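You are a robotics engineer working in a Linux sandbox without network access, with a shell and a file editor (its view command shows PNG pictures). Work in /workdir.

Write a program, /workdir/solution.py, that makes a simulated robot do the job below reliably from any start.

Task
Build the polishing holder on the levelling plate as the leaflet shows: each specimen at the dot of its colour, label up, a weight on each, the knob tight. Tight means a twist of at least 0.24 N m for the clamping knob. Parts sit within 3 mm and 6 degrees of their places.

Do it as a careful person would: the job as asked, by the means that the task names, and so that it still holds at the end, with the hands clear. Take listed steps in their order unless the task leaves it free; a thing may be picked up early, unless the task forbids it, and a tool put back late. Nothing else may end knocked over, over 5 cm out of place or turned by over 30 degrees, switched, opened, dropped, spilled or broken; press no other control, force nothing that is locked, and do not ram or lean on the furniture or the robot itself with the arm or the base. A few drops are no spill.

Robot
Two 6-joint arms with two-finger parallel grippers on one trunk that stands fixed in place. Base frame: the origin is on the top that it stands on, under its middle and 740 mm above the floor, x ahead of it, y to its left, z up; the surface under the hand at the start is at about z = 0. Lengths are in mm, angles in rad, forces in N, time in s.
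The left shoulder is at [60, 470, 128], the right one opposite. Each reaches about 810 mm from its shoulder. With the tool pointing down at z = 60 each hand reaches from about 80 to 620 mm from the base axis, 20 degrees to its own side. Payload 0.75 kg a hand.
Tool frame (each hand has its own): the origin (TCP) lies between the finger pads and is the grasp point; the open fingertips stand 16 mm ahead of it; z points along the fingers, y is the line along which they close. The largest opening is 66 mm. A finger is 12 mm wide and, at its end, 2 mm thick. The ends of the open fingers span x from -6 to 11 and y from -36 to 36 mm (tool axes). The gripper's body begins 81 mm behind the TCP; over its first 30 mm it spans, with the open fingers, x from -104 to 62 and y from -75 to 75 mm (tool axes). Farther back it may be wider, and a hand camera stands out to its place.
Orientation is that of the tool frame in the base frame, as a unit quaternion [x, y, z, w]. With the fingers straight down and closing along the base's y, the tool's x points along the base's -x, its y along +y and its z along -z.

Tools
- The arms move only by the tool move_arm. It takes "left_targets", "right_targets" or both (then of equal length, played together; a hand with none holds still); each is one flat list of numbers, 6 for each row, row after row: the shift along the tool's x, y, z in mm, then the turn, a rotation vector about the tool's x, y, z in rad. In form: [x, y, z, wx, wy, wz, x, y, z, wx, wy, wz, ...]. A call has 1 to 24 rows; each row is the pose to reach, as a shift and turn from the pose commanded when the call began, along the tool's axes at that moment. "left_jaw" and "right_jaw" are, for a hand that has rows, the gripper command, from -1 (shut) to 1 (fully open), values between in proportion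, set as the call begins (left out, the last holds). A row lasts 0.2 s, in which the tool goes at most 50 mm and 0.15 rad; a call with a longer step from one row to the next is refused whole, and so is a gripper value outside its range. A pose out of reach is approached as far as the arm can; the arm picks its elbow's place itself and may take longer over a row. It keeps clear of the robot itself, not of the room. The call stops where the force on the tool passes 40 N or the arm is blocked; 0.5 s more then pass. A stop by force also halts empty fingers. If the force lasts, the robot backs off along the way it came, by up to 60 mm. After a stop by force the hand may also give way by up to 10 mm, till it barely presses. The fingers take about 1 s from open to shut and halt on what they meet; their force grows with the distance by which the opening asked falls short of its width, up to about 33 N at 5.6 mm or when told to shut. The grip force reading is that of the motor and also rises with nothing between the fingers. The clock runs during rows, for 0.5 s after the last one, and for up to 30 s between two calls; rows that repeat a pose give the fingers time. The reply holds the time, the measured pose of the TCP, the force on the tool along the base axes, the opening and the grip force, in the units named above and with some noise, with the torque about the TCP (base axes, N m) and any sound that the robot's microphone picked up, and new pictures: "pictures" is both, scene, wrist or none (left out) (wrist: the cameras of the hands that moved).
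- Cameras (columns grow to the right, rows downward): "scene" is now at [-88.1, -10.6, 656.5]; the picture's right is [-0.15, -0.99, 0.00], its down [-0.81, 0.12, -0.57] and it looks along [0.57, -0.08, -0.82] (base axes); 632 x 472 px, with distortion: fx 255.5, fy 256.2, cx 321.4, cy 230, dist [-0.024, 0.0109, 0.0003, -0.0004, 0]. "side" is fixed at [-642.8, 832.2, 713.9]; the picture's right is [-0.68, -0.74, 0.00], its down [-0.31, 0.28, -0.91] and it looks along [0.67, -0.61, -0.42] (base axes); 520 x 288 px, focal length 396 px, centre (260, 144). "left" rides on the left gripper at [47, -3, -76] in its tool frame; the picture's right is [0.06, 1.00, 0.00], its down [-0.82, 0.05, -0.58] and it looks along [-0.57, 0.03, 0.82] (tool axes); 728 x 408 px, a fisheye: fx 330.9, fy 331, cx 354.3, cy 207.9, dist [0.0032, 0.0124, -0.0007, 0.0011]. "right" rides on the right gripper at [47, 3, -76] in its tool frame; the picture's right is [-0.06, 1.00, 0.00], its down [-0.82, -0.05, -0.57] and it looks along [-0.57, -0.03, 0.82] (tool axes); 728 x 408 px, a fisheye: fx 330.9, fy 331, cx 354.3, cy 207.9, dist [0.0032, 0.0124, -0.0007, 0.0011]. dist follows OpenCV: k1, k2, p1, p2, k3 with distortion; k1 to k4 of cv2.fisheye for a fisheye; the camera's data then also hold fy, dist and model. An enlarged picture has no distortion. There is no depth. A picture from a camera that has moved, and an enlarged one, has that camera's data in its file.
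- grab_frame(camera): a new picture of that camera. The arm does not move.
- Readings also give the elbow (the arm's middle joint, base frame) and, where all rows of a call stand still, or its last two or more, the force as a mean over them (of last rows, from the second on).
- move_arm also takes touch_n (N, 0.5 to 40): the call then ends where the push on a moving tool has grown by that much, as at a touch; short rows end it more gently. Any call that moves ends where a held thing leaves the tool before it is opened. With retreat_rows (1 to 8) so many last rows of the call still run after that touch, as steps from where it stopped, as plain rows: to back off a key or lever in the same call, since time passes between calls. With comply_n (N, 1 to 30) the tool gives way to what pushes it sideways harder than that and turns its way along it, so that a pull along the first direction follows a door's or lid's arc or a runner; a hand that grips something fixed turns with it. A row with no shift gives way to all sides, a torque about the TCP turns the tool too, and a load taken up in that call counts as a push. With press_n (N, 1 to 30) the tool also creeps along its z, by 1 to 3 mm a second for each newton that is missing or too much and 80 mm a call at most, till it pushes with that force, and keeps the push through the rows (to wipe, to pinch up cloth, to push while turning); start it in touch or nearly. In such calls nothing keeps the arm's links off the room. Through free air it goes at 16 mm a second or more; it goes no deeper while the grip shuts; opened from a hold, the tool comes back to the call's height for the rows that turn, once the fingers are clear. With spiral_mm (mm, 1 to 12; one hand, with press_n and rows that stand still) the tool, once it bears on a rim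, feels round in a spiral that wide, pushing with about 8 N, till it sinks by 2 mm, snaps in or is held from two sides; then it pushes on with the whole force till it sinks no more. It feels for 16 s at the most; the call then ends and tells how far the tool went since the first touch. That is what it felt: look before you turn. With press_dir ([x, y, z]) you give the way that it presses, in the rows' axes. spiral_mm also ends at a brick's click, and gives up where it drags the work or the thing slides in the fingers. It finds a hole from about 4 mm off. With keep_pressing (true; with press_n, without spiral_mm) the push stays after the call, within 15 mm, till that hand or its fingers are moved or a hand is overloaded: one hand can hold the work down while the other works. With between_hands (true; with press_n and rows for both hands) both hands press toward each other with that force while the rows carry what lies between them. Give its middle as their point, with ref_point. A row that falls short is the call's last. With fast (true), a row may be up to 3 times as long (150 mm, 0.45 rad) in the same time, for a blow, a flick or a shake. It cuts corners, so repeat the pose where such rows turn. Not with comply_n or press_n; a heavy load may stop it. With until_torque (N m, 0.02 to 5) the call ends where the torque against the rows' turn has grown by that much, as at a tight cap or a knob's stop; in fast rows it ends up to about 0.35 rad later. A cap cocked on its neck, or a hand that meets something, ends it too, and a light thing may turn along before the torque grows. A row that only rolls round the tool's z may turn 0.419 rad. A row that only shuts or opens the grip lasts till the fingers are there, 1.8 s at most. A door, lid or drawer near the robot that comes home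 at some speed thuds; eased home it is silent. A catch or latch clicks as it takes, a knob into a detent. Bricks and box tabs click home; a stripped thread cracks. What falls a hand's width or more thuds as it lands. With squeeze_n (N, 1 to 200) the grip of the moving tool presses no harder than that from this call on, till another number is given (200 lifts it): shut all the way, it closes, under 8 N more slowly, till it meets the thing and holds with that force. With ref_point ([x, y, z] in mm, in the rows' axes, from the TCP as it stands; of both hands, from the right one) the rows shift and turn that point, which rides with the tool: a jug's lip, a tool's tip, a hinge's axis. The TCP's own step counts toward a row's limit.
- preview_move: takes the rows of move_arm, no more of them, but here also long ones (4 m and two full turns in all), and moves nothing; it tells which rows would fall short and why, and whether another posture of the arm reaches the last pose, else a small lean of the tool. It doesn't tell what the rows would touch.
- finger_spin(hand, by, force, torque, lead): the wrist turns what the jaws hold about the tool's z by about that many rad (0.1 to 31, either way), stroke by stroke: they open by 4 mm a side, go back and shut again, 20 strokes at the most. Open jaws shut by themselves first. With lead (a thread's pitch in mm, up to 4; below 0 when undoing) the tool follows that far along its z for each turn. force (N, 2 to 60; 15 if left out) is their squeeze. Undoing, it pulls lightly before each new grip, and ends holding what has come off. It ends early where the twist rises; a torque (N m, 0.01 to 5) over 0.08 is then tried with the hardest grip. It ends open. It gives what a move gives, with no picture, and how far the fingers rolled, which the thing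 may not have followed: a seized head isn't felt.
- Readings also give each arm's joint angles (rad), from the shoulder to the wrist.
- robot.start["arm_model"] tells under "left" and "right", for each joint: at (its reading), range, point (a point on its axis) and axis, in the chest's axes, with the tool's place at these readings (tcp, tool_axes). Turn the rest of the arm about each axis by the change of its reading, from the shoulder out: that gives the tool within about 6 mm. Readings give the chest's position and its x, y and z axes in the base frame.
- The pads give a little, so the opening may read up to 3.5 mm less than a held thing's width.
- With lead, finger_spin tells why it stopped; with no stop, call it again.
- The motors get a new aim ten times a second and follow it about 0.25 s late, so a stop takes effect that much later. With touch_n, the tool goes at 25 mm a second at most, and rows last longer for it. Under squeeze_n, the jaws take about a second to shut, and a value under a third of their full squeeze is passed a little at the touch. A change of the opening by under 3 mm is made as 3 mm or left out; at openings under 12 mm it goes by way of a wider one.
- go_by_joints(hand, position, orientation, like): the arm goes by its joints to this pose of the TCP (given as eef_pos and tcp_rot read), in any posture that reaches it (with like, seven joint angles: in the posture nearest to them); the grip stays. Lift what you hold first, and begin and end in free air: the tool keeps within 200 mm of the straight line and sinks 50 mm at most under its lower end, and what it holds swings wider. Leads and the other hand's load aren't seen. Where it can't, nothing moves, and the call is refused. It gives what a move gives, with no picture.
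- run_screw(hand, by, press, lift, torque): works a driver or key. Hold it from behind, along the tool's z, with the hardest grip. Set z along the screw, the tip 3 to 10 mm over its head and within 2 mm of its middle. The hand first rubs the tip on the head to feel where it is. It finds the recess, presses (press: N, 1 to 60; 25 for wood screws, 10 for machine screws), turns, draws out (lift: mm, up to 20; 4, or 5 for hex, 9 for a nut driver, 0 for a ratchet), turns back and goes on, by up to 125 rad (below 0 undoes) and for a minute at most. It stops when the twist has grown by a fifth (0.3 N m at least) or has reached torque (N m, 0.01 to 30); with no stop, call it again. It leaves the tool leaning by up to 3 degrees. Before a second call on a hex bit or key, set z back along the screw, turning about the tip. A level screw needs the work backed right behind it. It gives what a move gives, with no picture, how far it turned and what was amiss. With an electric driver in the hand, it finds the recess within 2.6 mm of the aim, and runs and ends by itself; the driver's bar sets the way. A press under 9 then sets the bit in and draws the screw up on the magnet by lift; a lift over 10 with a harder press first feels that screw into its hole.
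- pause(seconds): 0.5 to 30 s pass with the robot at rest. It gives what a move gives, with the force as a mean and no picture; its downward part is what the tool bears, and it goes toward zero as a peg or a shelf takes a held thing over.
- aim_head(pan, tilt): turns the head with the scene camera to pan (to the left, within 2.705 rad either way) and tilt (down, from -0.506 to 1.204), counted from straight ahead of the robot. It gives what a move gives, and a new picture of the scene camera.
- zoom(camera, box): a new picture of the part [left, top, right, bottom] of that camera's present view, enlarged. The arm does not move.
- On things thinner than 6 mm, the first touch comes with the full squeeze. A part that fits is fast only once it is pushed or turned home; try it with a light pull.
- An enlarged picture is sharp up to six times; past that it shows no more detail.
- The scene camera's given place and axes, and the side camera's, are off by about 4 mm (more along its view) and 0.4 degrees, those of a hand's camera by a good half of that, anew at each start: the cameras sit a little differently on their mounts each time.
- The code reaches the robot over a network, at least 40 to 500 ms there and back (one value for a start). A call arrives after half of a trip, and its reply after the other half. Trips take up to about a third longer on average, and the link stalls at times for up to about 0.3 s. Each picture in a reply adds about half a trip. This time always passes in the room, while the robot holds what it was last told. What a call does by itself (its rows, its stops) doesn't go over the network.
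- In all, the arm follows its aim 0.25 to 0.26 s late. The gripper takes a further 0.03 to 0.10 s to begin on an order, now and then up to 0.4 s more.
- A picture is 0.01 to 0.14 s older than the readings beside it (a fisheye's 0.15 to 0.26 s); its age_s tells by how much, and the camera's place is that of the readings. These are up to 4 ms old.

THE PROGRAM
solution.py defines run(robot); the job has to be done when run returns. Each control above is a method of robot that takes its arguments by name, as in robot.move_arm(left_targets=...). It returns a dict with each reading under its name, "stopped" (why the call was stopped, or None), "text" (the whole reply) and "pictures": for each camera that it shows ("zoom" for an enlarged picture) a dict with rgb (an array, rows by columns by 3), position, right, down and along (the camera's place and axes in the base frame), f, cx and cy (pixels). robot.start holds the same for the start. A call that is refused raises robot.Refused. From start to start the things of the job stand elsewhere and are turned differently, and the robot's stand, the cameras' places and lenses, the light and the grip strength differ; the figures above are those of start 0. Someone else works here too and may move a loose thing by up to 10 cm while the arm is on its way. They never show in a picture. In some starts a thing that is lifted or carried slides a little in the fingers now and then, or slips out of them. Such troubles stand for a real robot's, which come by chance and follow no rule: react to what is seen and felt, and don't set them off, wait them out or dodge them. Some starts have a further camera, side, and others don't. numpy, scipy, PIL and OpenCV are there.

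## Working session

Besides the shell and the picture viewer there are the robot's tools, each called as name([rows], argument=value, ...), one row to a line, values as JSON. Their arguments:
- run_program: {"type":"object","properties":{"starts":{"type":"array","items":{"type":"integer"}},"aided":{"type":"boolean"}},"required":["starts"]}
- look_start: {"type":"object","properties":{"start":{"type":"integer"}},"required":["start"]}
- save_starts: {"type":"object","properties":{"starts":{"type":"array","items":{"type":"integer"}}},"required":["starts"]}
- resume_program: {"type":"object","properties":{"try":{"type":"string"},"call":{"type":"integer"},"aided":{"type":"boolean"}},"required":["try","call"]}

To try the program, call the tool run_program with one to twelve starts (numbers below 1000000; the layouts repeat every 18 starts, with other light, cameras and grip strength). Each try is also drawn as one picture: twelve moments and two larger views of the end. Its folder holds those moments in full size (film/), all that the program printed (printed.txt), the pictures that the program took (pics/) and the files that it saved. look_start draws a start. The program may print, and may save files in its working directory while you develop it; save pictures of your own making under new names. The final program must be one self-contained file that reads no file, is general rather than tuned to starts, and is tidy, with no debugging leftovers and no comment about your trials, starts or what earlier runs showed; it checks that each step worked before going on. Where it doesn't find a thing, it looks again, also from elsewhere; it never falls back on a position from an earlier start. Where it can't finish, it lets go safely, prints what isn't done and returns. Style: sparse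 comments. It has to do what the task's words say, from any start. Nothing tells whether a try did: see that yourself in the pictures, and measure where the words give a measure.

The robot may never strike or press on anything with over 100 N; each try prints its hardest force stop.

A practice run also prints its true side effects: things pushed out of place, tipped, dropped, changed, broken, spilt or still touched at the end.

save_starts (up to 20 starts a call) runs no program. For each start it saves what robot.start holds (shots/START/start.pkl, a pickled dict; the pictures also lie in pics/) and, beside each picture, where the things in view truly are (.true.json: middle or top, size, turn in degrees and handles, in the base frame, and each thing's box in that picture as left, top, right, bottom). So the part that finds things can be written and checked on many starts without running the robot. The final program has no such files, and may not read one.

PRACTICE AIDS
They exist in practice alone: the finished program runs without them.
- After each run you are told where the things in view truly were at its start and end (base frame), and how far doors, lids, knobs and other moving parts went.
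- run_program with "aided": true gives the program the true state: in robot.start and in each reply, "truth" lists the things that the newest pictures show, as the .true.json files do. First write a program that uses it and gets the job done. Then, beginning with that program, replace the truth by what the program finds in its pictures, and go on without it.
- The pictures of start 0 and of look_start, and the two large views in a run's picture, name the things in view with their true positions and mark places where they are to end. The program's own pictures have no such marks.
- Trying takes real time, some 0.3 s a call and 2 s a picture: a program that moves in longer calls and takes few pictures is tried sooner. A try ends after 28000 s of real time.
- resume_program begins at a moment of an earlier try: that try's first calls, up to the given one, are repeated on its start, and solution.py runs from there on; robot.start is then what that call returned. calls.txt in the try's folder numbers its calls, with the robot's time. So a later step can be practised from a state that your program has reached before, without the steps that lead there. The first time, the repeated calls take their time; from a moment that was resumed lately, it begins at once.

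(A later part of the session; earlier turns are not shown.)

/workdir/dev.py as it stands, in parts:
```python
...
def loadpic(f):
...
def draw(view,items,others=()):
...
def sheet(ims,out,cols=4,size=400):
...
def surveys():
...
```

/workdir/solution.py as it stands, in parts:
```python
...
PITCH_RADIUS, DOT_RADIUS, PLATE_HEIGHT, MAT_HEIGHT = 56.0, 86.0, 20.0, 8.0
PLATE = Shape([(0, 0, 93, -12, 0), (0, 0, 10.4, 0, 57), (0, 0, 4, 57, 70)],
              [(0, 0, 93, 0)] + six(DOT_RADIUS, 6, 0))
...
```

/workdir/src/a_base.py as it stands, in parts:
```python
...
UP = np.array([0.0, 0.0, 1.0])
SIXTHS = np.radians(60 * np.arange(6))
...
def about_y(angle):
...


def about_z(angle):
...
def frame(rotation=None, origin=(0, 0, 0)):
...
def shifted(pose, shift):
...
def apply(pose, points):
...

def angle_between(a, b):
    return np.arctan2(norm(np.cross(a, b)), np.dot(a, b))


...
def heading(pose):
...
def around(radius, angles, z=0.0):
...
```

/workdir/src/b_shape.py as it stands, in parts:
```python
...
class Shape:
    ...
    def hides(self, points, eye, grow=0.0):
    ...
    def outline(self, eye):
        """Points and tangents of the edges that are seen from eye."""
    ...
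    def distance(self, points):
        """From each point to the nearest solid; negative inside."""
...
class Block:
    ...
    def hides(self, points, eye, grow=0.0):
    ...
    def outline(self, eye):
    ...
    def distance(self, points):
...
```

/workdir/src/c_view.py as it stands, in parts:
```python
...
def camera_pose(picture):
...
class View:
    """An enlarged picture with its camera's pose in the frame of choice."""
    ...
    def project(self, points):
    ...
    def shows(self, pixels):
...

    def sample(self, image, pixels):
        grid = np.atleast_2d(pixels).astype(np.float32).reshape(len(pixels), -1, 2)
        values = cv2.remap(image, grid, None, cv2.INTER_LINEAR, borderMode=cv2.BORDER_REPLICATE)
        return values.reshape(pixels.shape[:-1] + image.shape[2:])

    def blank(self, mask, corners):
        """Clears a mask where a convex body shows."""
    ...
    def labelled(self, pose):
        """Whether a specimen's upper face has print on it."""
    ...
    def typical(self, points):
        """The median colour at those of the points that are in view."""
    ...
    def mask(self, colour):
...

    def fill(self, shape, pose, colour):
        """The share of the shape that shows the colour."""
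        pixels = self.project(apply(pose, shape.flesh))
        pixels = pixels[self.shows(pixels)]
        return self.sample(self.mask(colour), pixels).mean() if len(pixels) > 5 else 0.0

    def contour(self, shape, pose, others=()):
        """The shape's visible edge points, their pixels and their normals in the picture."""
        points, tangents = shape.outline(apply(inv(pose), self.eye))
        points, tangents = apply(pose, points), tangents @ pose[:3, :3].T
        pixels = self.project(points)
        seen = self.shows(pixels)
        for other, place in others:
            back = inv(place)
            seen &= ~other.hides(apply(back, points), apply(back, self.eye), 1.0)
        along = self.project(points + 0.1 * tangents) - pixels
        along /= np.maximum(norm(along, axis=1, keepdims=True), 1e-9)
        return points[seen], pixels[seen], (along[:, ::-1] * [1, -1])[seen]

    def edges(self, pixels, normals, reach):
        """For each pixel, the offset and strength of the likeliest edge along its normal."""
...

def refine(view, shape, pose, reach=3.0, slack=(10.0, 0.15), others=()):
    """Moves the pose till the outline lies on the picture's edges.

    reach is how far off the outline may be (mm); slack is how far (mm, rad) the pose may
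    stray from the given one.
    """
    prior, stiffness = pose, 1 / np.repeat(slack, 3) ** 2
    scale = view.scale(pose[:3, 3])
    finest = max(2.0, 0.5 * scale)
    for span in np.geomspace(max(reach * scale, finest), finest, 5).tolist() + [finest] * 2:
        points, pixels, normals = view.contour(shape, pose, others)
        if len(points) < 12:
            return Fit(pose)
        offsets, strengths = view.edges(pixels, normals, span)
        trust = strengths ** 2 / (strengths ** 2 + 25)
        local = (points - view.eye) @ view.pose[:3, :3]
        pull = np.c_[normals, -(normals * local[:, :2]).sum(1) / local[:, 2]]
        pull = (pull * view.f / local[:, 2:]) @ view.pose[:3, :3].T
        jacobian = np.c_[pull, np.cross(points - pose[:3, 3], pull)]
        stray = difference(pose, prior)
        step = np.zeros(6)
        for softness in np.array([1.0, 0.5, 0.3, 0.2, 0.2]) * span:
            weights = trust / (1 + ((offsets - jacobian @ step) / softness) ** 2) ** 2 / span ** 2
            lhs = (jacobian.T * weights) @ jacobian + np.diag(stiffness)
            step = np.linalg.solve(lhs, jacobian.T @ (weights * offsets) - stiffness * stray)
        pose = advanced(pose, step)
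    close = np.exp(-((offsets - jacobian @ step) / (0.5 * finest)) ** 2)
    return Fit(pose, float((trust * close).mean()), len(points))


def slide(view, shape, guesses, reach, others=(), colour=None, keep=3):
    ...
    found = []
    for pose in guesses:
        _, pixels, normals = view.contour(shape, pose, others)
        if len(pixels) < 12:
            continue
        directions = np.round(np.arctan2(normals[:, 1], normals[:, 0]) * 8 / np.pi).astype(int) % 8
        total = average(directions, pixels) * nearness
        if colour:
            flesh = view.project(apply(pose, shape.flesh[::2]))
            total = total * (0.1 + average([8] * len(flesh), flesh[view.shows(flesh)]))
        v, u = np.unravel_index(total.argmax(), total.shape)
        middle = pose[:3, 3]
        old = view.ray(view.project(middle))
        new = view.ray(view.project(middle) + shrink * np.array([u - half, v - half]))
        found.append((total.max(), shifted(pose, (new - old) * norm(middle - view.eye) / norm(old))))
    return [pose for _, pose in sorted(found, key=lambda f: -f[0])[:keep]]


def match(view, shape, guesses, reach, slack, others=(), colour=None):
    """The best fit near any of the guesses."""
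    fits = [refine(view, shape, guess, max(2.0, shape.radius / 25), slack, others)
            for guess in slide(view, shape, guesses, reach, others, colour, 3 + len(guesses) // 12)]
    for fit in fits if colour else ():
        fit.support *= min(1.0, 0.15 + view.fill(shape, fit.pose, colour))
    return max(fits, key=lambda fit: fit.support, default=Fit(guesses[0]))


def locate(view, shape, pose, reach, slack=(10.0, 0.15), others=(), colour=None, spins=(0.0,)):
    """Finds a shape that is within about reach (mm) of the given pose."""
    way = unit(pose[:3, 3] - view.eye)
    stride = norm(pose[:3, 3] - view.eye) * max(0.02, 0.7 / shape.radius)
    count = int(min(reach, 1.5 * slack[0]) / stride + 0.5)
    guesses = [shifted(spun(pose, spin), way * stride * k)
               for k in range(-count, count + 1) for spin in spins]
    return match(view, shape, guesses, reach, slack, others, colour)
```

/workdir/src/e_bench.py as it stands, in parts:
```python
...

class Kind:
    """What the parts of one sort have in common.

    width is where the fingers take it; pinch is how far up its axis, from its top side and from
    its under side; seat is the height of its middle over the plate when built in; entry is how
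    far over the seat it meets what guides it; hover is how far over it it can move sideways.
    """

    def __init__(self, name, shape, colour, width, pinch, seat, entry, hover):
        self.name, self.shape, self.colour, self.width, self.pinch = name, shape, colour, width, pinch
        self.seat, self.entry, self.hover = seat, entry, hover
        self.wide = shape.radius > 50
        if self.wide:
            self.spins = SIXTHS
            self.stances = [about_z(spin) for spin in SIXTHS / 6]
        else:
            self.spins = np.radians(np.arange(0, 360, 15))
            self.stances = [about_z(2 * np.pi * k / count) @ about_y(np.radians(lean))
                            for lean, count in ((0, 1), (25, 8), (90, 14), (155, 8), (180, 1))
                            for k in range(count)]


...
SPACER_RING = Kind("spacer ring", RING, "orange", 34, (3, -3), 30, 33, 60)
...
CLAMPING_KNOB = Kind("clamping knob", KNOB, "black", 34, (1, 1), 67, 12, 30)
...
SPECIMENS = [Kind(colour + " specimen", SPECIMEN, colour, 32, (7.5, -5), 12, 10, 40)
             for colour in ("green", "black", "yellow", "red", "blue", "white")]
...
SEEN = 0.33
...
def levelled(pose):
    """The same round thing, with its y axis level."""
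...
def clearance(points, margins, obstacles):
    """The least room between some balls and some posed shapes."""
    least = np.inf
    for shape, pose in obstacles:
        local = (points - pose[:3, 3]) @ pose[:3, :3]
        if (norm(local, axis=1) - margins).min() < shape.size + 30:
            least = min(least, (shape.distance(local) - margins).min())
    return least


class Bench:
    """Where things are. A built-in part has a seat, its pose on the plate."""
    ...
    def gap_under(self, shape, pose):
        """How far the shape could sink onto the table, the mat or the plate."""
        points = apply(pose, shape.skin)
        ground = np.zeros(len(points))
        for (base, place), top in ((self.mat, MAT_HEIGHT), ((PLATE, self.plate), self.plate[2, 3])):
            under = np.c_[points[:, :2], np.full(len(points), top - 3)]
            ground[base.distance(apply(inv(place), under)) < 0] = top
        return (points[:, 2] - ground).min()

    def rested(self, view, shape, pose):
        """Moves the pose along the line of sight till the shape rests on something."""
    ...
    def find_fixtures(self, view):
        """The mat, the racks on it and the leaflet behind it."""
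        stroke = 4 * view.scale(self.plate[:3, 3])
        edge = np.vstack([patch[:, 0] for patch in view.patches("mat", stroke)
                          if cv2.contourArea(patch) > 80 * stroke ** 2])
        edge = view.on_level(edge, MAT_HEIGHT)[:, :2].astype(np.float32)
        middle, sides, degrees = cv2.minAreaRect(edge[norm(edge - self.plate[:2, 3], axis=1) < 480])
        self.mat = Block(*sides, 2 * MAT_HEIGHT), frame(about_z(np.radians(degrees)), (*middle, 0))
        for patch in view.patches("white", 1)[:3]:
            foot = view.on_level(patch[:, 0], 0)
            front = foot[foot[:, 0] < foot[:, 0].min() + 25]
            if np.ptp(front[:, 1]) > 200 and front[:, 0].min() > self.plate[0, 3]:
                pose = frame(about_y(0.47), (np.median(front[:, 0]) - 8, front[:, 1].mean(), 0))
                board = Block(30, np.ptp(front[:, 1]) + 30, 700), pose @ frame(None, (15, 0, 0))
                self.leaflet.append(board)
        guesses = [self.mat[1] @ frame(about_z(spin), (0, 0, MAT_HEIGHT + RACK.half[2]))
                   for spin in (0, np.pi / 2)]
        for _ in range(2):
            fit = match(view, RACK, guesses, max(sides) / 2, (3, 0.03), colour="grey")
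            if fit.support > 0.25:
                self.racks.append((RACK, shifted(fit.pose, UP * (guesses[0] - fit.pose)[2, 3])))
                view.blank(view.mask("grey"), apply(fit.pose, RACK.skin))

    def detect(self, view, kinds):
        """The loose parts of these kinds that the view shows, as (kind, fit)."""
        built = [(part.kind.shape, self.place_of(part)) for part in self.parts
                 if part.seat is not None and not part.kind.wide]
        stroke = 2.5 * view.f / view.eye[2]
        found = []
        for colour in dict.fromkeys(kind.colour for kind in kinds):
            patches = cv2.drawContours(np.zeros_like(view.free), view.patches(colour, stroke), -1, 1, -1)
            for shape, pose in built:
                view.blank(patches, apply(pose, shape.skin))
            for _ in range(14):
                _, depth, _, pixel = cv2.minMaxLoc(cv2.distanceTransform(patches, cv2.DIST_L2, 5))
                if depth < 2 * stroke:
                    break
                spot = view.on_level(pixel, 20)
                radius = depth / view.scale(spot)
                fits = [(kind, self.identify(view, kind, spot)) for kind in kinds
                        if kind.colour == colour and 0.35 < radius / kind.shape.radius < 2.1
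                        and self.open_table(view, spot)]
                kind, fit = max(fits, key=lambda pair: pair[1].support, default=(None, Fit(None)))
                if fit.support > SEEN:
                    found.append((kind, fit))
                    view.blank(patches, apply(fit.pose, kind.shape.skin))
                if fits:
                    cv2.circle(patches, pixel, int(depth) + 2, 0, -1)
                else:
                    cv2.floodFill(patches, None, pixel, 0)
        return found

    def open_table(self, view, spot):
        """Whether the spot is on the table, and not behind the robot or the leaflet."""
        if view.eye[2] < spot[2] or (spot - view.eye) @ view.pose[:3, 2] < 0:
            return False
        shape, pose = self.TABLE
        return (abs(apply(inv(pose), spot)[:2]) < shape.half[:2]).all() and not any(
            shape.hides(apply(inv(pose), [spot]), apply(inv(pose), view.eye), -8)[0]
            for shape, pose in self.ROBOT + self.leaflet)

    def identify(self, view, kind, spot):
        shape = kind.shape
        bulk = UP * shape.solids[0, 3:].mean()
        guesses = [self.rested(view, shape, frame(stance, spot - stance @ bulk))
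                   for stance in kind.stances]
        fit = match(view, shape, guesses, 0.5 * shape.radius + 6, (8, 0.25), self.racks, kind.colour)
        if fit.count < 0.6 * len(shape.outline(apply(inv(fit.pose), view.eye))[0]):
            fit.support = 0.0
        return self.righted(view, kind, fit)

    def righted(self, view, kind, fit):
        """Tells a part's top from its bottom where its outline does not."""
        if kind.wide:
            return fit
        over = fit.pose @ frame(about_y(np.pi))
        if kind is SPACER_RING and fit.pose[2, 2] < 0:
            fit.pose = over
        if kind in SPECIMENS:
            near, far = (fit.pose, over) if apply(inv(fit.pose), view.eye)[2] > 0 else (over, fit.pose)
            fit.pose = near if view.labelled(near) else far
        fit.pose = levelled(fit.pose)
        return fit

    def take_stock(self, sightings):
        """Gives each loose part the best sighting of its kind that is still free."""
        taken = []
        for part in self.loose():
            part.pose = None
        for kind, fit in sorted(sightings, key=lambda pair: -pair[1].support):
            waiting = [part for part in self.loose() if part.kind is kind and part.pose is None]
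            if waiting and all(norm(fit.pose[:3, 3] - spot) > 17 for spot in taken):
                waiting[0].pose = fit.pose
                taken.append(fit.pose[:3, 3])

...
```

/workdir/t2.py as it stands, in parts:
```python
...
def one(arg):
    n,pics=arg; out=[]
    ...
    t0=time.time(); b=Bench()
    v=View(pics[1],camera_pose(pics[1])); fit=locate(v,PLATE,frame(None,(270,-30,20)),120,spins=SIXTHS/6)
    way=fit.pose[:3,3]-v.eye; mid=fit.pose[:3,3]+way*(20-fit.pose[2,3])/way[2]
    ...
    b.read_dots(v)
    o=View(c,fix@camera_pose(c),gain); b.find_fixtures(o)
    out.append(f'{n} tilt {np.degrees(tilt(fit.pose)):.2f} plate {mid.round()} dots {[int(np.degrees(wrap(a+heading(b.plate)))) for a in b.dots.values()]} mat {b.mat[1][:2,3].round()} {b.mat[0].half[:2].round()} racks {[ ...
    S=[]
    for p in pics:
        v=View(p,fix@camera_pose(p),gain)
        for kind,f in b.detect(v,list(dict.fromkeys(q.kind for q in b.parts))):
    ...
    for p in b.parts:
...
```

View /workdir/v/a.png

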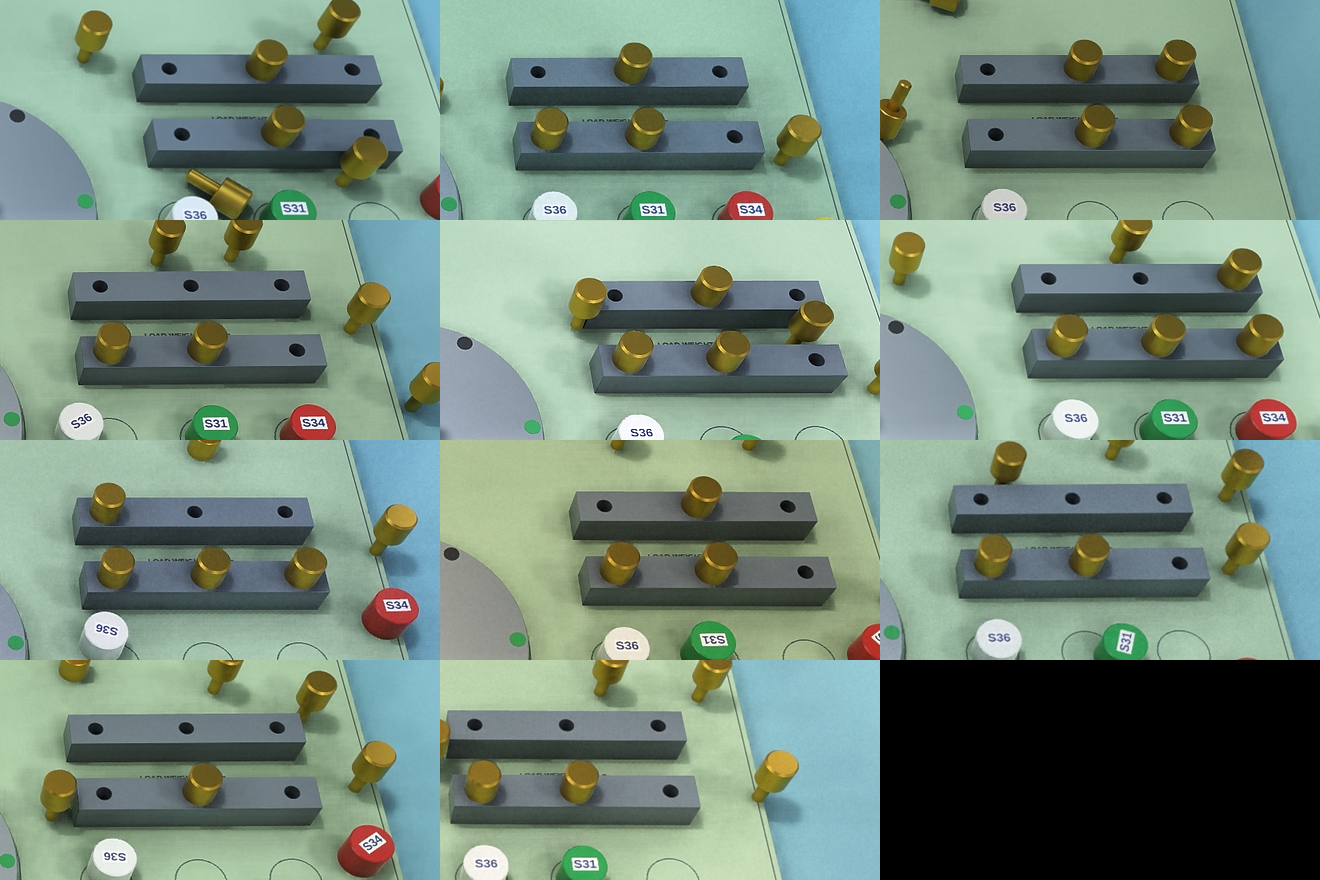

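```bash
cd /workdir && python3 - <<'E'
import re
p='src/c_view.py'; s=open(p).read()
s=s.replace('''def refine(view, shape, pose, reach=3.0, slack=(10.0, 0.15), others=()):
    """Moves the pose till the outline lies on the picture's edges.

    reach is how far off the outline may be (mm); slack is how far (mm, rad) the pose may
    stray from the given one.
    """
    prior, stiffness = pose, 1 / np.repeat(slack, 3) ** 2''','''def refine(view, shape, pose, reach, slack, others=()):
    """Moves the pose till the outline lies on the picture's edges.

    reach is how far off the outline may be (mm); slack is how far the pose may stray from the
    given one, in place (mm), tilt and heading (rad).
    """
    prior, stiffness = pose, 1 / np.repeat(slack, (3, 2, 1)) ** 2''')
s=s.replace('def locate(view, shape, pose, reach, slack=(10.0, 0.15), others=()','def locate(view, shape, pose, reach, slack, others=()')
s=s.replace('''    def fill(self, shape, pose, colour):
        """The share of the shape that shows the colour."""
        pixels = self.project(apply(pose, shape.flesh))
        pixels = pixels[self.shows(pixels)]
        return self.sample(self.mask(colour), pixels).mean() if len(pixels) > 5 else 0.0
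''','''    def fill(self, points, colour):
        """The share of the points in view that show the colour."""
        pixels = self.project(points)
        pixels = pixels[self.shows(pixels)]
        return self.sample(self.mask(colour), pixels).mean() if len(pixels) > 5 else 0.0
''')
s=s.replace('''        fit.support *= min(1.0, 0.15 + view.fill(shape, fit.pose, colour))''','''        flesh = apply(fit.pose, shape.flesh)
        fit.support *= min(1.0, 0.15 + view.fill(flesh[view.unhidden(flesh, others, -1)], colour))''')
s=s.replace('''            flesh = view.project(apply(pose, shape.flesh[::2]))
''','''            flesh = apply(pose, shape.flesh[::2])
            flesh = view.project(flesh[view.unhidden(flesh, others, -1)])
''')
s=s.replace('''        seen = self.shows(pixels)
        for other, place in others:
            back = inv(place)
            seen &= ~other.hides(apply(back, points), apply(back, self.eye), 1.0)
''','''        seen = self.shows(pixels) & self.unhidden(points, others, 1.0)
''')
s=s.replace('''    def sample(self, image, pixels):''','''    def unhidden(self, points, others, grow):
        seen = np.ones(len(points), bool)
        for shape, pose in others:
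            seen &= ~shape.hides(local_to(pose, points), local_to(pose, self.eye), grow)
        return seen

    def sample(self, image, pixels):''')
s=s.replace("shape.outline(apply(inv(pose), self.eye))","shape.outline(local_to(pose, self.eye))")
open(p,'w').write(s)
p='src/a_base.py'; s=open(p).read()
s=s.replace('''def angle_between''','''def local_to(pose, points):
    return (points - pose[:3, 3]) @ pose[:3, :3]


def angle_between''')
open(p,'w').write(s)

p='src/e_bench.py'; s=open(p).read()
s=s.replace('''        if self.wide:
            self.spins = SIXTHS
            self.stances = [about_z(spin) for spin in SIXTHS / 6]
        else:
            self.spins = np.radians(np.arange(0, 360, 15))
            self.stances = [about_z(2 * np.pi * k / count) @ about_y(np.radians(lean))
                            for lean, count in ((0, 1), (25, 8), (90, 14), (155, 8), (180, 1))
                            for k in range(count)]
''','''        self.spins = SIXTHS if self.wide else np.radians(np.arange(0, 360, 15))
''')
s=s.replace('''class Kind:''','''def stances(*leans):
    """Orientations for pairs of a lean (degrees) and a number of headings."""
    return [about_z(2 * np.pi * k / count) @ about_y(np.radians(lean))
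            for lean, count in leans for k in range(count)]


class Kind:''')
a=s.index('        guesses = [self.mat[1] @ frame(about_z(spin)'); b=s.index('    def detect(')
s=s[:a]+'''
    def find_racks(self, view, close_up):
        """Finds the racks on the mat; close_up gives an enlarged view of some points."""
        mat, place = self.mat
        beside = np.ones_like(view.free)
        view.blank(beside, apply(place, mat.skin))
        view.mask("grey")[beside > 0] = 0
        height = MAT_HEIGHT + RACK.half[2]
        guesses = [place @ frame(about_z(spin), UP * height) for spin in (0, np.pi / 2)]
        for _ in range(4):
            pose = match(view, RACK, guesses, mat.half.max(), (3, 0.01, 0.1), colour="grey").pose
            near = close_up(apply(pose, RACK.skin * (4, 1.4, 1)))
            for shape, known in self.racks:
                near.blank(near.mask("grey"), apply(known, shape.skin))
            fit = locate(near, RACK, pose, 40, (2, 0.01, 0.1), colour="grey")
            if fit.support < SEEN:
                break
            self.racks.append((RACK, shifted(fit.pose, UP * (height - fit.pose[2, 3]))))
            view.blank(view.mask("grey"), apply(fit.pose, RACK.skin))

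'''+s[b:]
s=s.replace('''        """The mat, the racks on it and the leaflet behind it."""''','''        """The mat and the leaflet behind it."""''')
s=s.replace('''            for shape, pose in built:
                view.blank(patches, apply(pose, shape.skin))''','''            for shape, pose in built + self.racks * (colour == "black"):
                view.blank(patches, apply(pose, shape.skin))''')
a=s.index('    def open_table('); b=s.index('    def take_stock(')
s=s[:a]+'''    def open_table(self, view, spot):
        """Whether the spot is on the table, and not behind the robot or the leaflet."""
        table, pose = self.TABLE
        return ((spot - view.eye) @ view.pose[:3, 2] > 0
                and (abs(local_to(pose, spot)) < table.half)[:2].all()
                and view.unhidden(spot[None], self.ROBOT + self.leaflet, -8)[0])

    def identify(self, view, kind, spot):
        """The best fit of a kind at the spot. It takes good evidence to call a part propped up."""
        shape = kind.shape

        def attempt(rotations, sway):
            bulk = UP * shape.solids[0, 3:].mean()
            guesses = [self.rested(view, shape, frame(r, spot - r @ bulk)) for r in rotations]
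            return match(view, shape, guesses, 0.5 * shape.radius + 6, (8, sway, 0.3),
                         self.racks, kind.colour)

        if kind.wide:
            fit = attempt([about_z(spin) for spin in SIXTHS / 6], 0.25)
        else:
            fit = attempt(stances((0, 1), (90, 14), (180, 1)), 0.05)
            if fit.support < 0.7:
                propped = attempt(stances((25, 8), (60, 10), (120, 10), (155, 8)), 0.25)
                fit = propped if propped.support > fit.support + 0.06 else fit
            fit.pose = levelled(self.righted(view, kind, fit.pose))
        if view.shows(view.project(apply(fit.pose, shape.skin))).mean() < 0.7:
            fit.support = 0.0
        if kind.colour == "black":
            insert = around(5.2, np.arange(20) * np.pi / 10, shape.solids[0, 4])
            if (view.fill(apply(fit.pose, insert), "yellow") > 0.2) != (kind is CLAMPING_KNOB):
                fit.support *= 0.7
        return fit

    def righted(self, view, kind, pose):
        """Tells a part's top from its bottom where its outline does not."""
        over = pose @ frame(about_y(np.pi))
        if kind in SPECIMENS:
            near, far = (pose, over) if local_to(pose, view.eye)[2] > 0 else (over, pose)
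            return near if view.labelled(near) else far
        return over if kind is SPACER_RING and pose[2, 2] < 0 else pose

'''+s[b:]
s=s.replace("local = (points - pose[:3, 3]) @ pose[:3, :3]","local = local_to(pose, points)").replace("base.distance(apply(inv(place), under))","base.distance(local_to(place, under))")
open(p,'w').write(s)
p='t2.py'; s=open(p).read()
s=s.replace("120,spins=SIXTHS/6)","120,(10,.15,.15),spins=SIXTHS/6)")
s=s.replace("b.find_fixtures(o)","""b.find_fixtures(o)
    def close_up(P):
        vs=[View(p,fix@camera_pose(p),gain) for p in pics]
        return min(vs,key=lambda v:norm(v.project(P.mean(0))-v.centre))
    b.find_racks(o,close_up)""")
s=s.replace("Pool(4)","Pool(2)")
open(p,'w').write(s)
E
time python3 t2.py
```

```text
28 tilt 0.37 plate [ 268. -106.   20.] dots [-90, -150, 29, 89, 149, -30] mat [ 317. -107.] [377. 156.] racks [] leaf [([524.0, -126.0], np.float64(228.0))]
   load weight [320.0, -340.0, 32.0] e [11. -7. -1.] tilt 179/0 sup 0.50
   15.5s low 0.46 false [('white specimen', 0.33, [330.0, -106.0, 40.0]), ('clamping knob', 0.36, [360.0, -342.0, 27.0]), ('clamping knob', np.float64(0.35), [359.0, -383.0, 24.0]), ('clamping knob', 0.33, [297.0, -341.0, 27.0]), ('clamping knob', 0.35, [297.0, -362.0, 27.0]), ('clamping knob', np.float64(0.34), [296.0, -282.0, 27.0])]
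31 tilt 0.61 plate [265.  -9.  20.] dots [-90, -150, 29, 149, -30, 89] mat [316.  -9.] [377. 158.] racks [] leaf [([530.0, -20.0], np.float64(229.0))]
   load weight [380.0, -240.0, 32.0] e [-3.  0. -0.] tilt 13/0 sup 0.60
   load weight [320.0, -240.0, 32.0] e [ 8. -6. -1.] tilt 179/0 sup 0.60
   load weight [320.0, -170.0, 32.0] e [ 8. -5. -1.] tilt 179/0 sup 0.58
   load weight [512.0, -314.0, 12.0] e [-9.  3.  0.] tilt 90/90 sup 0.41
   17.4s low 0.41 false [('clamping knob', np.float64(0.36), [355.0, -294.0, 24.0]), ('clamping knob', np.float64(0.4), [356.0, -196.0, 24.0])]
33 tilt 0.36 plate [268. -14.  20.] dots [-90, -150, 29, 149, -30, 89] mat [321. -16.] [375. 158.] racks [] leaf [([504.0, 1.0], np.float64(226.0))]
   load weight [320.0, -240.0, 32.0] e [ 13. -13.  -1.] tilt 180/0 sup 0.61
   load weight [320.0, -310.0, 32.0] e [ 12. -15.  -1.] tilt 180/0 sup 0.60
   load weight [380.0, -310.0, 32.0] e [ 0. -6. -0.] tilt 14/0 sup 0.57
   14.9s low 0.48 false [('clamping knob', np.float64(0.35), [358.0, -171.0, 24.0]), ('clamping knob', np.float64(0.34), [358.0, -285.0, 24.0]), ('clamping knob', np.float64(0.33), [298.0, -175.0, 27.0]), ('load weight', 0.6, [332.0, -325.0, 31.0]), ('load weight', 0.61, [333.0, -253.0, 31.0])]
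34 tilt 0.62 plate [269. -11.  20.] dots [-89, -149, 30, 150, -29, 90] mat [318. -12.] [157. 376.] racks [] leaf [([518.0, -6.0], np.float64(229.0))]
   load weight [320.0, -170.0, 32.0] e [13. -7. -1.] tilt 179/0 sup 0.62
   load weight [320.0, -240.0, 32.0] e [14. -9. -1.] tilt 179/0 sup 0.50
   20.5s low 0.50 false [('clamping knob', np.float64(0.36), [361.0, -233.0, 23.0]), ('clamping knob', np.float64(0.34), [361.0, -273.0, 24.0]), ('clamping knob', np.float64(0.38), [361.0, -302.0, 24.0]), ('clamping knob', np.float64(0.43), [361.0, -196.0, 24.0]), ('load weight', np.float64(0.5), [334.0, -249.0, 31.0]), ('load weight', np.float64(0.48), [334.0, -177.0, 31.0]), ('white specimen', np.float64(0.36), [218.0, 180.0, 26.0]), ('clamping knob', 0.36, [361.0, -184.0, 24.0]), ('clamping knob', np.float64(0.4), [361.0, -200.0, 24.0]), ('clamping knob', np.float64(0.44), [361.0, -224.0, 24.0]), ('load weight', np.float64(0.48), [334.0, -177.0, 31.0]), ('clamping knob', np.float64(0.34), [304.0, -164.0, 24.0]), ('yellow specimen', np.float64(0.37), [340.0, -248.0, 20.0]), ('clamping knob', 0.35, [302.0, -239.0, 24.0]), ('clamping knob', np.float64(0.33), [299.0, -206.0, 27.0])]
18 tilt 0.41 plate [ 262. -111.   20.] dots [-90, -150, 29, 89, 149, -30] mat [ 311. -116.] [374. 155.] racks [] leaf [([516.0, -164.0], np.float64(227.0))]
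   guide disc [476.0, 194.0, 19.0] e [-9. -4.  0.] tilt 0/0 sup 0.86
   load weight [320.0, -270.0, 32.0] e [  8. -11.  -1.] tilt 179/0 sup 0.57
   15.4s low 0.50 false [('clamping knob', 0.39, [354.0, -349.0, 24.0]), ('clamping knob', 0.4, [354.0, -376.0, 24.0]), ('clamping knob', np.float64(0.34), [354.0, -291.0, 24.0]), ('clamping knob', 0.33, [352.0, -271.0, 27.0]), ('clamping knob', np.float64(0.46), [354.0, -327.0, 24.0]), ('clamping knob', 0.39, [354.0, -390.0, 24.0]), ('clamping knob', 0.37, [295.0, -349.0, 24.0]), ('load weight', np.float64(0.49), [328.0, -354.0, 31.0])]
19 tilt 0.23 plate [ 276. -107.   20.] dots [-89, -149, 30, 150, -29, 90] mat [ 325. -108.] [375. 156.] racks [] leaf [([525.0, -114.0], np.float64(224.0))]
   load weight [320.0, -270.0, 32.0] e [20. -6. -1.] tilt 179/0 sup 0.48
   14.4s low 0.46 false [('clamping knob', 0.37, [367.0, -358.0, 23.0]), ('clamping knob', 0.42, [367.0, -317.0, 23.0]), ('clamping knob', np.float64(0.45), [367.0, -385.0, 23.0]), ('clamping knob', 0.44, [367.0, -305.0, 23.0]), ('load weight', np.float64(0.48), [340.0, -276.0, 31.0]), ('clamping knob', np.float64(0.34), [306.0, -364.0, 27.0])]
20 tilt 0.61 plate [266. -15.  20.] dots [-90, -150, 29, 149, -30, 89] mat [315. -17.] [377. 154.] racks [] leaf [([511.0, -37.0], np.float64(226.0))]
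   load weight [320.0, -240.0, 32.0] e [ 10. -13.  -1.] tilt 179/0 sup 0.58
   load weight [320.0, -170.0, 32.0] e [  9. -10.  -1.] tilt 180/0 sup 0.58
   load weight [320.0, -310.0, 32.0] e [-3. -6. -0.] tilt 12/0 sup 0.56
   19.5s low 0.46 false [('clamping knob', np.float64(0.35), [356.0, -232.0, 24.0]), ('clamping knob', np.float64(0.33), [356.0, -293.0, 24.0]), ('load weight', np.float64(0.49), [329.0, -252.0, 31.0]), ('clamping knob', np.float64(0.44), [356.0, -217.0, 23.0]), ('load weight', 0.54, [330.0, -325.0, 31.0]), ('load weight', 0.58, [330.0, -253.0, 31.0])]
21 tilt 0.59 plate [270. -60.  20.] dots [-89, -149, 30, 90, 150, -29] mat [320. -63.] [157. 376.] racks [] leaf [([523.0, -61.0], np.float64(227.0))]
   guide disc [494.0, 270.0, 18.0] e [-12.  -4.   2.] tilt 2/6 sup 0.47
   load weight [380.0, -290.0, 32.0] e [ 4. -1. -0.] tilt 14/0 sup 0.58
   load weight [320.0, -220.0, 32.0] e [15. -8. -1.] tilt 179/0 sup 0.51
   17.1s low 0.47 false [('clamping knob', np.float64(0.35), [362.0, -252.0, 24.0]), ('clamping knob', np.float64(0.41), [363.0, -328.0, 23.0]), ('clamping knob', np.float64(0.39), [363.0, -360.0, 23.0]), ('load weight', np.float64(0.51), [335.0, -228.0, 31.0]), ('load weight', np.float64(0.46), [335.0, -227.0, 31.0]), ('clamping knob', 0.34, [304.0, -278.0, 24.0]), ('clamping knob', 0.35, [302.0, -322.0, 27.0]), ('clamping knob', np.float64(0.34), [301.0, -357.0, 27.0]), ('yellow specimen', np.float64(0.36), [334.0, -299.0, 24.0]), ('yellow specimen', np.float64(0.36), [341.0, -227.0, 20.0]), ('clamping knob', np.float64(0.34), [303.0, -223.0, 24.0])]
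23 tilt 0.53 plate [275. -10.  20.] dots [-89, -149, 30, 150, -29, 90] mat [324. -11.] [375. 155.] racks [] leaf [([523.0, -12.0], np.float64(221.0))]
   clamping knob [277.0, 376.0, 15.0] e [  90. -588.    8.] tilt 53/35 sup 0.46
   load weight [408.0, -192.0, 31.0] e [ 9. -0.  0.] tilt 16/0 sup 0.57
   load weight [320.0, -240.0, 32.0] e [20. -7. -1.] tilt 178/0 sup 0.49
   load weight [320.0, -170.0, 32.0] e [20. -6. -1.] tilt 179/0 sup 0.47
   14.3s low 0.46 false [('clamping knob', np.float64(0.33), [367.0, -293.0, 23.0]), ('clamping knob', np.float64(0.46), [367.0, -212.0, 23.0]), ('clamping knob', np.float64(0.33), [367.0, -310.0, 23.0]), ('load weight', np.float64(0.49), [340.0, -247.0, 31.0]), ('clamping knob', 0.38, [367.0, -213.0, 23.0]), ('clamping knob', 0.38, [364.0, -224.0, 27.0]), ('clamping knob', np.float64(0.36), [367.0, -200.0, 23.0]), ('load weight', np.float64(0.47), [340.0, -176.0, 31.0]), ('black specimen', np.float64(0.44), [274.0, 369.0, 26.0]), ('clamping knob', np.float64(0.36), [310.0, -163.0, 24.0]), ('black specimen', np.float64(0.34), [320.0, -166.0, 25.0]), ('black specimen', np.float64(0.52), [274.0, 369.0, 26.0])]
24 tilt 0.64 plate [267. -10.  20.] dots [-89, -149, 30, 150, -29, 90] mat [317. -11.] [156. 374.] racks [] leaf [([512.0, -28.0], np.float64(207.0))]
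   load weight [320.0, -240.0, 32.0] e [14. -7. -1.] tilt 180/0 sup 0.60
   17.4s low 0.56 false [('clamping knob', np.float64(0.34), [357.0, -278.0, 27.0]), ('clamping knob', np.float64(0.34), [359.0, -212.0, 23.0]), ('clamping knob', np.float64(0.34), [357.0, -310.0, 27.0]), ('clamping knob', np.float64(0.35), [360.0, -229.0, 23.0]), ('black specimen', np.float64(0.34), [305.0, -161.0, 28.0]), ('load weight', 0.6, [334.0, -247.0, 31.0]), ('black specimen', np.float64(0.33), [305.0, -158.0, 28.0])]
25 tilt 0.56 plate [271.  41.  20.] dots [-89, -149, 30, 150, -29, 90] mat [321.  34.] [378. 156.] racks [] leaf [([523.0, 15.0], np.float64(227.0))]
   load weight [320.0, -190.0, 32.0] e [17. -7. -1.] tilt 179/0 sup 0.49
   load weight [320.0, -120.0, 32.0] e [17. -4. -1.] tilt 180/0 sup 0.45
   19.4s low 0.45 false [('clamping knob', np.float64(0.33), [363.0, -116.0, 23.0]), ('clamping knob', 0.41, [364.0, -172.0, 23.0]), ('clamping knob', np.float64(0.36), [363.0, -147.0, 23.0]), ('clamping knob', np.float64(0.37), [363.0, -232.0, 24.0]), ('clamping knob', np.float64(0.36), [361.0, -257.0, 27.0]), ('load weight', np.float64(0.45), [337.0, -124.0, 31.0]), ('load weight', np.float64(0.47), [337.0, -197.0, 31.0]), ('clamping knob', np.float64(0.38), [364.0, -151.0, 23.0]), ('clamping knob', np.float64(0.43), [363.0, -175.0, 23.0]), ('load weight', np.float64(0.49), [337.0, -197.0, 31.0]), ('load weight', np.float64(0.43), [337.0, -124.0, 31.0]), ('yellow specimen', np.float64(0.36), [335.0, -189.0, 28.0])]
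real	1m36.352s
user	3m4.280s
sys	0m0.631s
```

```bash
cd /workdir && cat > v2.py <<'E'
from dev import *
n,pics=list(surveys())[4]
d=glob.glob(f'runs/00[78]_start{n}')[0]; c=loadpic(sorted(glob.glob(d+'/pics/*scene.png'))[-1])
K=np.array([[c['f'],0,c['cx']-.5],[0,c['fy'],c['cy']-.5],[0,0,1]]); K2=K.copy(); K2[1,1]=c['f']
c['rgb']=cv2.undistort(c['rgb'],K,np.array(c['dist']),None,K2)
b=Bench()
v=View(pics[1],camera_pose(pics[1])); fit=locate(v,PLATE,frame(None,(270,-30,20)),120,(10,.15,.15),spins=SIXTHS/6)
way=fit.pose[:3,3]-v.eye; mid=fit.pose[:3,3]+way*(20-fit.pose[2,3])/way[2]
b.plate=frame(about_z(heading(fit.pose)),mid); fix=b.plate@inv(fit.pose)
v=View(pics[1],fix@camera_pose(pics[1])); gain=MAT_COLOUR/v.typical(apply(b.plate,around(108,np.arange(60)/9.55,-12))); v.gain=gain
print(gain,np.degrees(heading(b.plate)))
for dot in around(DOT_RADIUS, SIXTHS): print(v.typical(apply(b.plate, around(3, SIXTHS) + dot))*gain)
o=View(c,fix@camera_pose(c),gain); b.find_fixtures(o)
t=View(pics[0],fix@camera_pose(pics[0]),gain)
def show(v):
    im=v.rgb.copy(); im[v.mask('grey')>0]=(255,0,255); return im
mat,place=b.mat
guesses = [place @ frame(about_z(spin), UP * 19) for spin in (0, np.pi / 2)]
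f=match(o, RACK, guesses, mat.half.max(), (3, 0.01, 0.1), colour="grey"); print(f.pose[:3,3],f.support)
f2=locate(t, RACK, f.pose, 40, (2, 0.01, 0.1), colour="grey");print(f2.pose[:3,3],f2.support)
sheet([draw(v,[(PLATE,b.plate)]),show(o),show(t),draw(t,[(RACK,f2.pose)])],'v/a.png',2,632)
E
python3 v2.py
```

```text
[1.02 1.   0.97] 29.914919425742077
[236.49 207.99  59.8 ]
[197.83  71.15  70.98]
[1.02 1.   0.97]
[1.02 1.   0.97]
[ 62.05 164.2   95.29]
[55.94 58.22 61.26]
[604.8   64.68 170.91] 0.47616855388992313
[604.8   64.68 170.91] 0.0
```

```bash
cd /workdir && sed -i 's/^mat,place=b.mat/mat,place=b.mat; beside=np.ones_like(o.free); o.blank(beside,apply(place,mat.skin)); o.mask("grey")[beside>0]=0/' v2.py && python3 v2.py | tail -2
```

```text
[ 355.53 -330.89   41.5 ] 0.4460905179244773
[ 356.08 -324.99   41.95] 0.53150236692241
```

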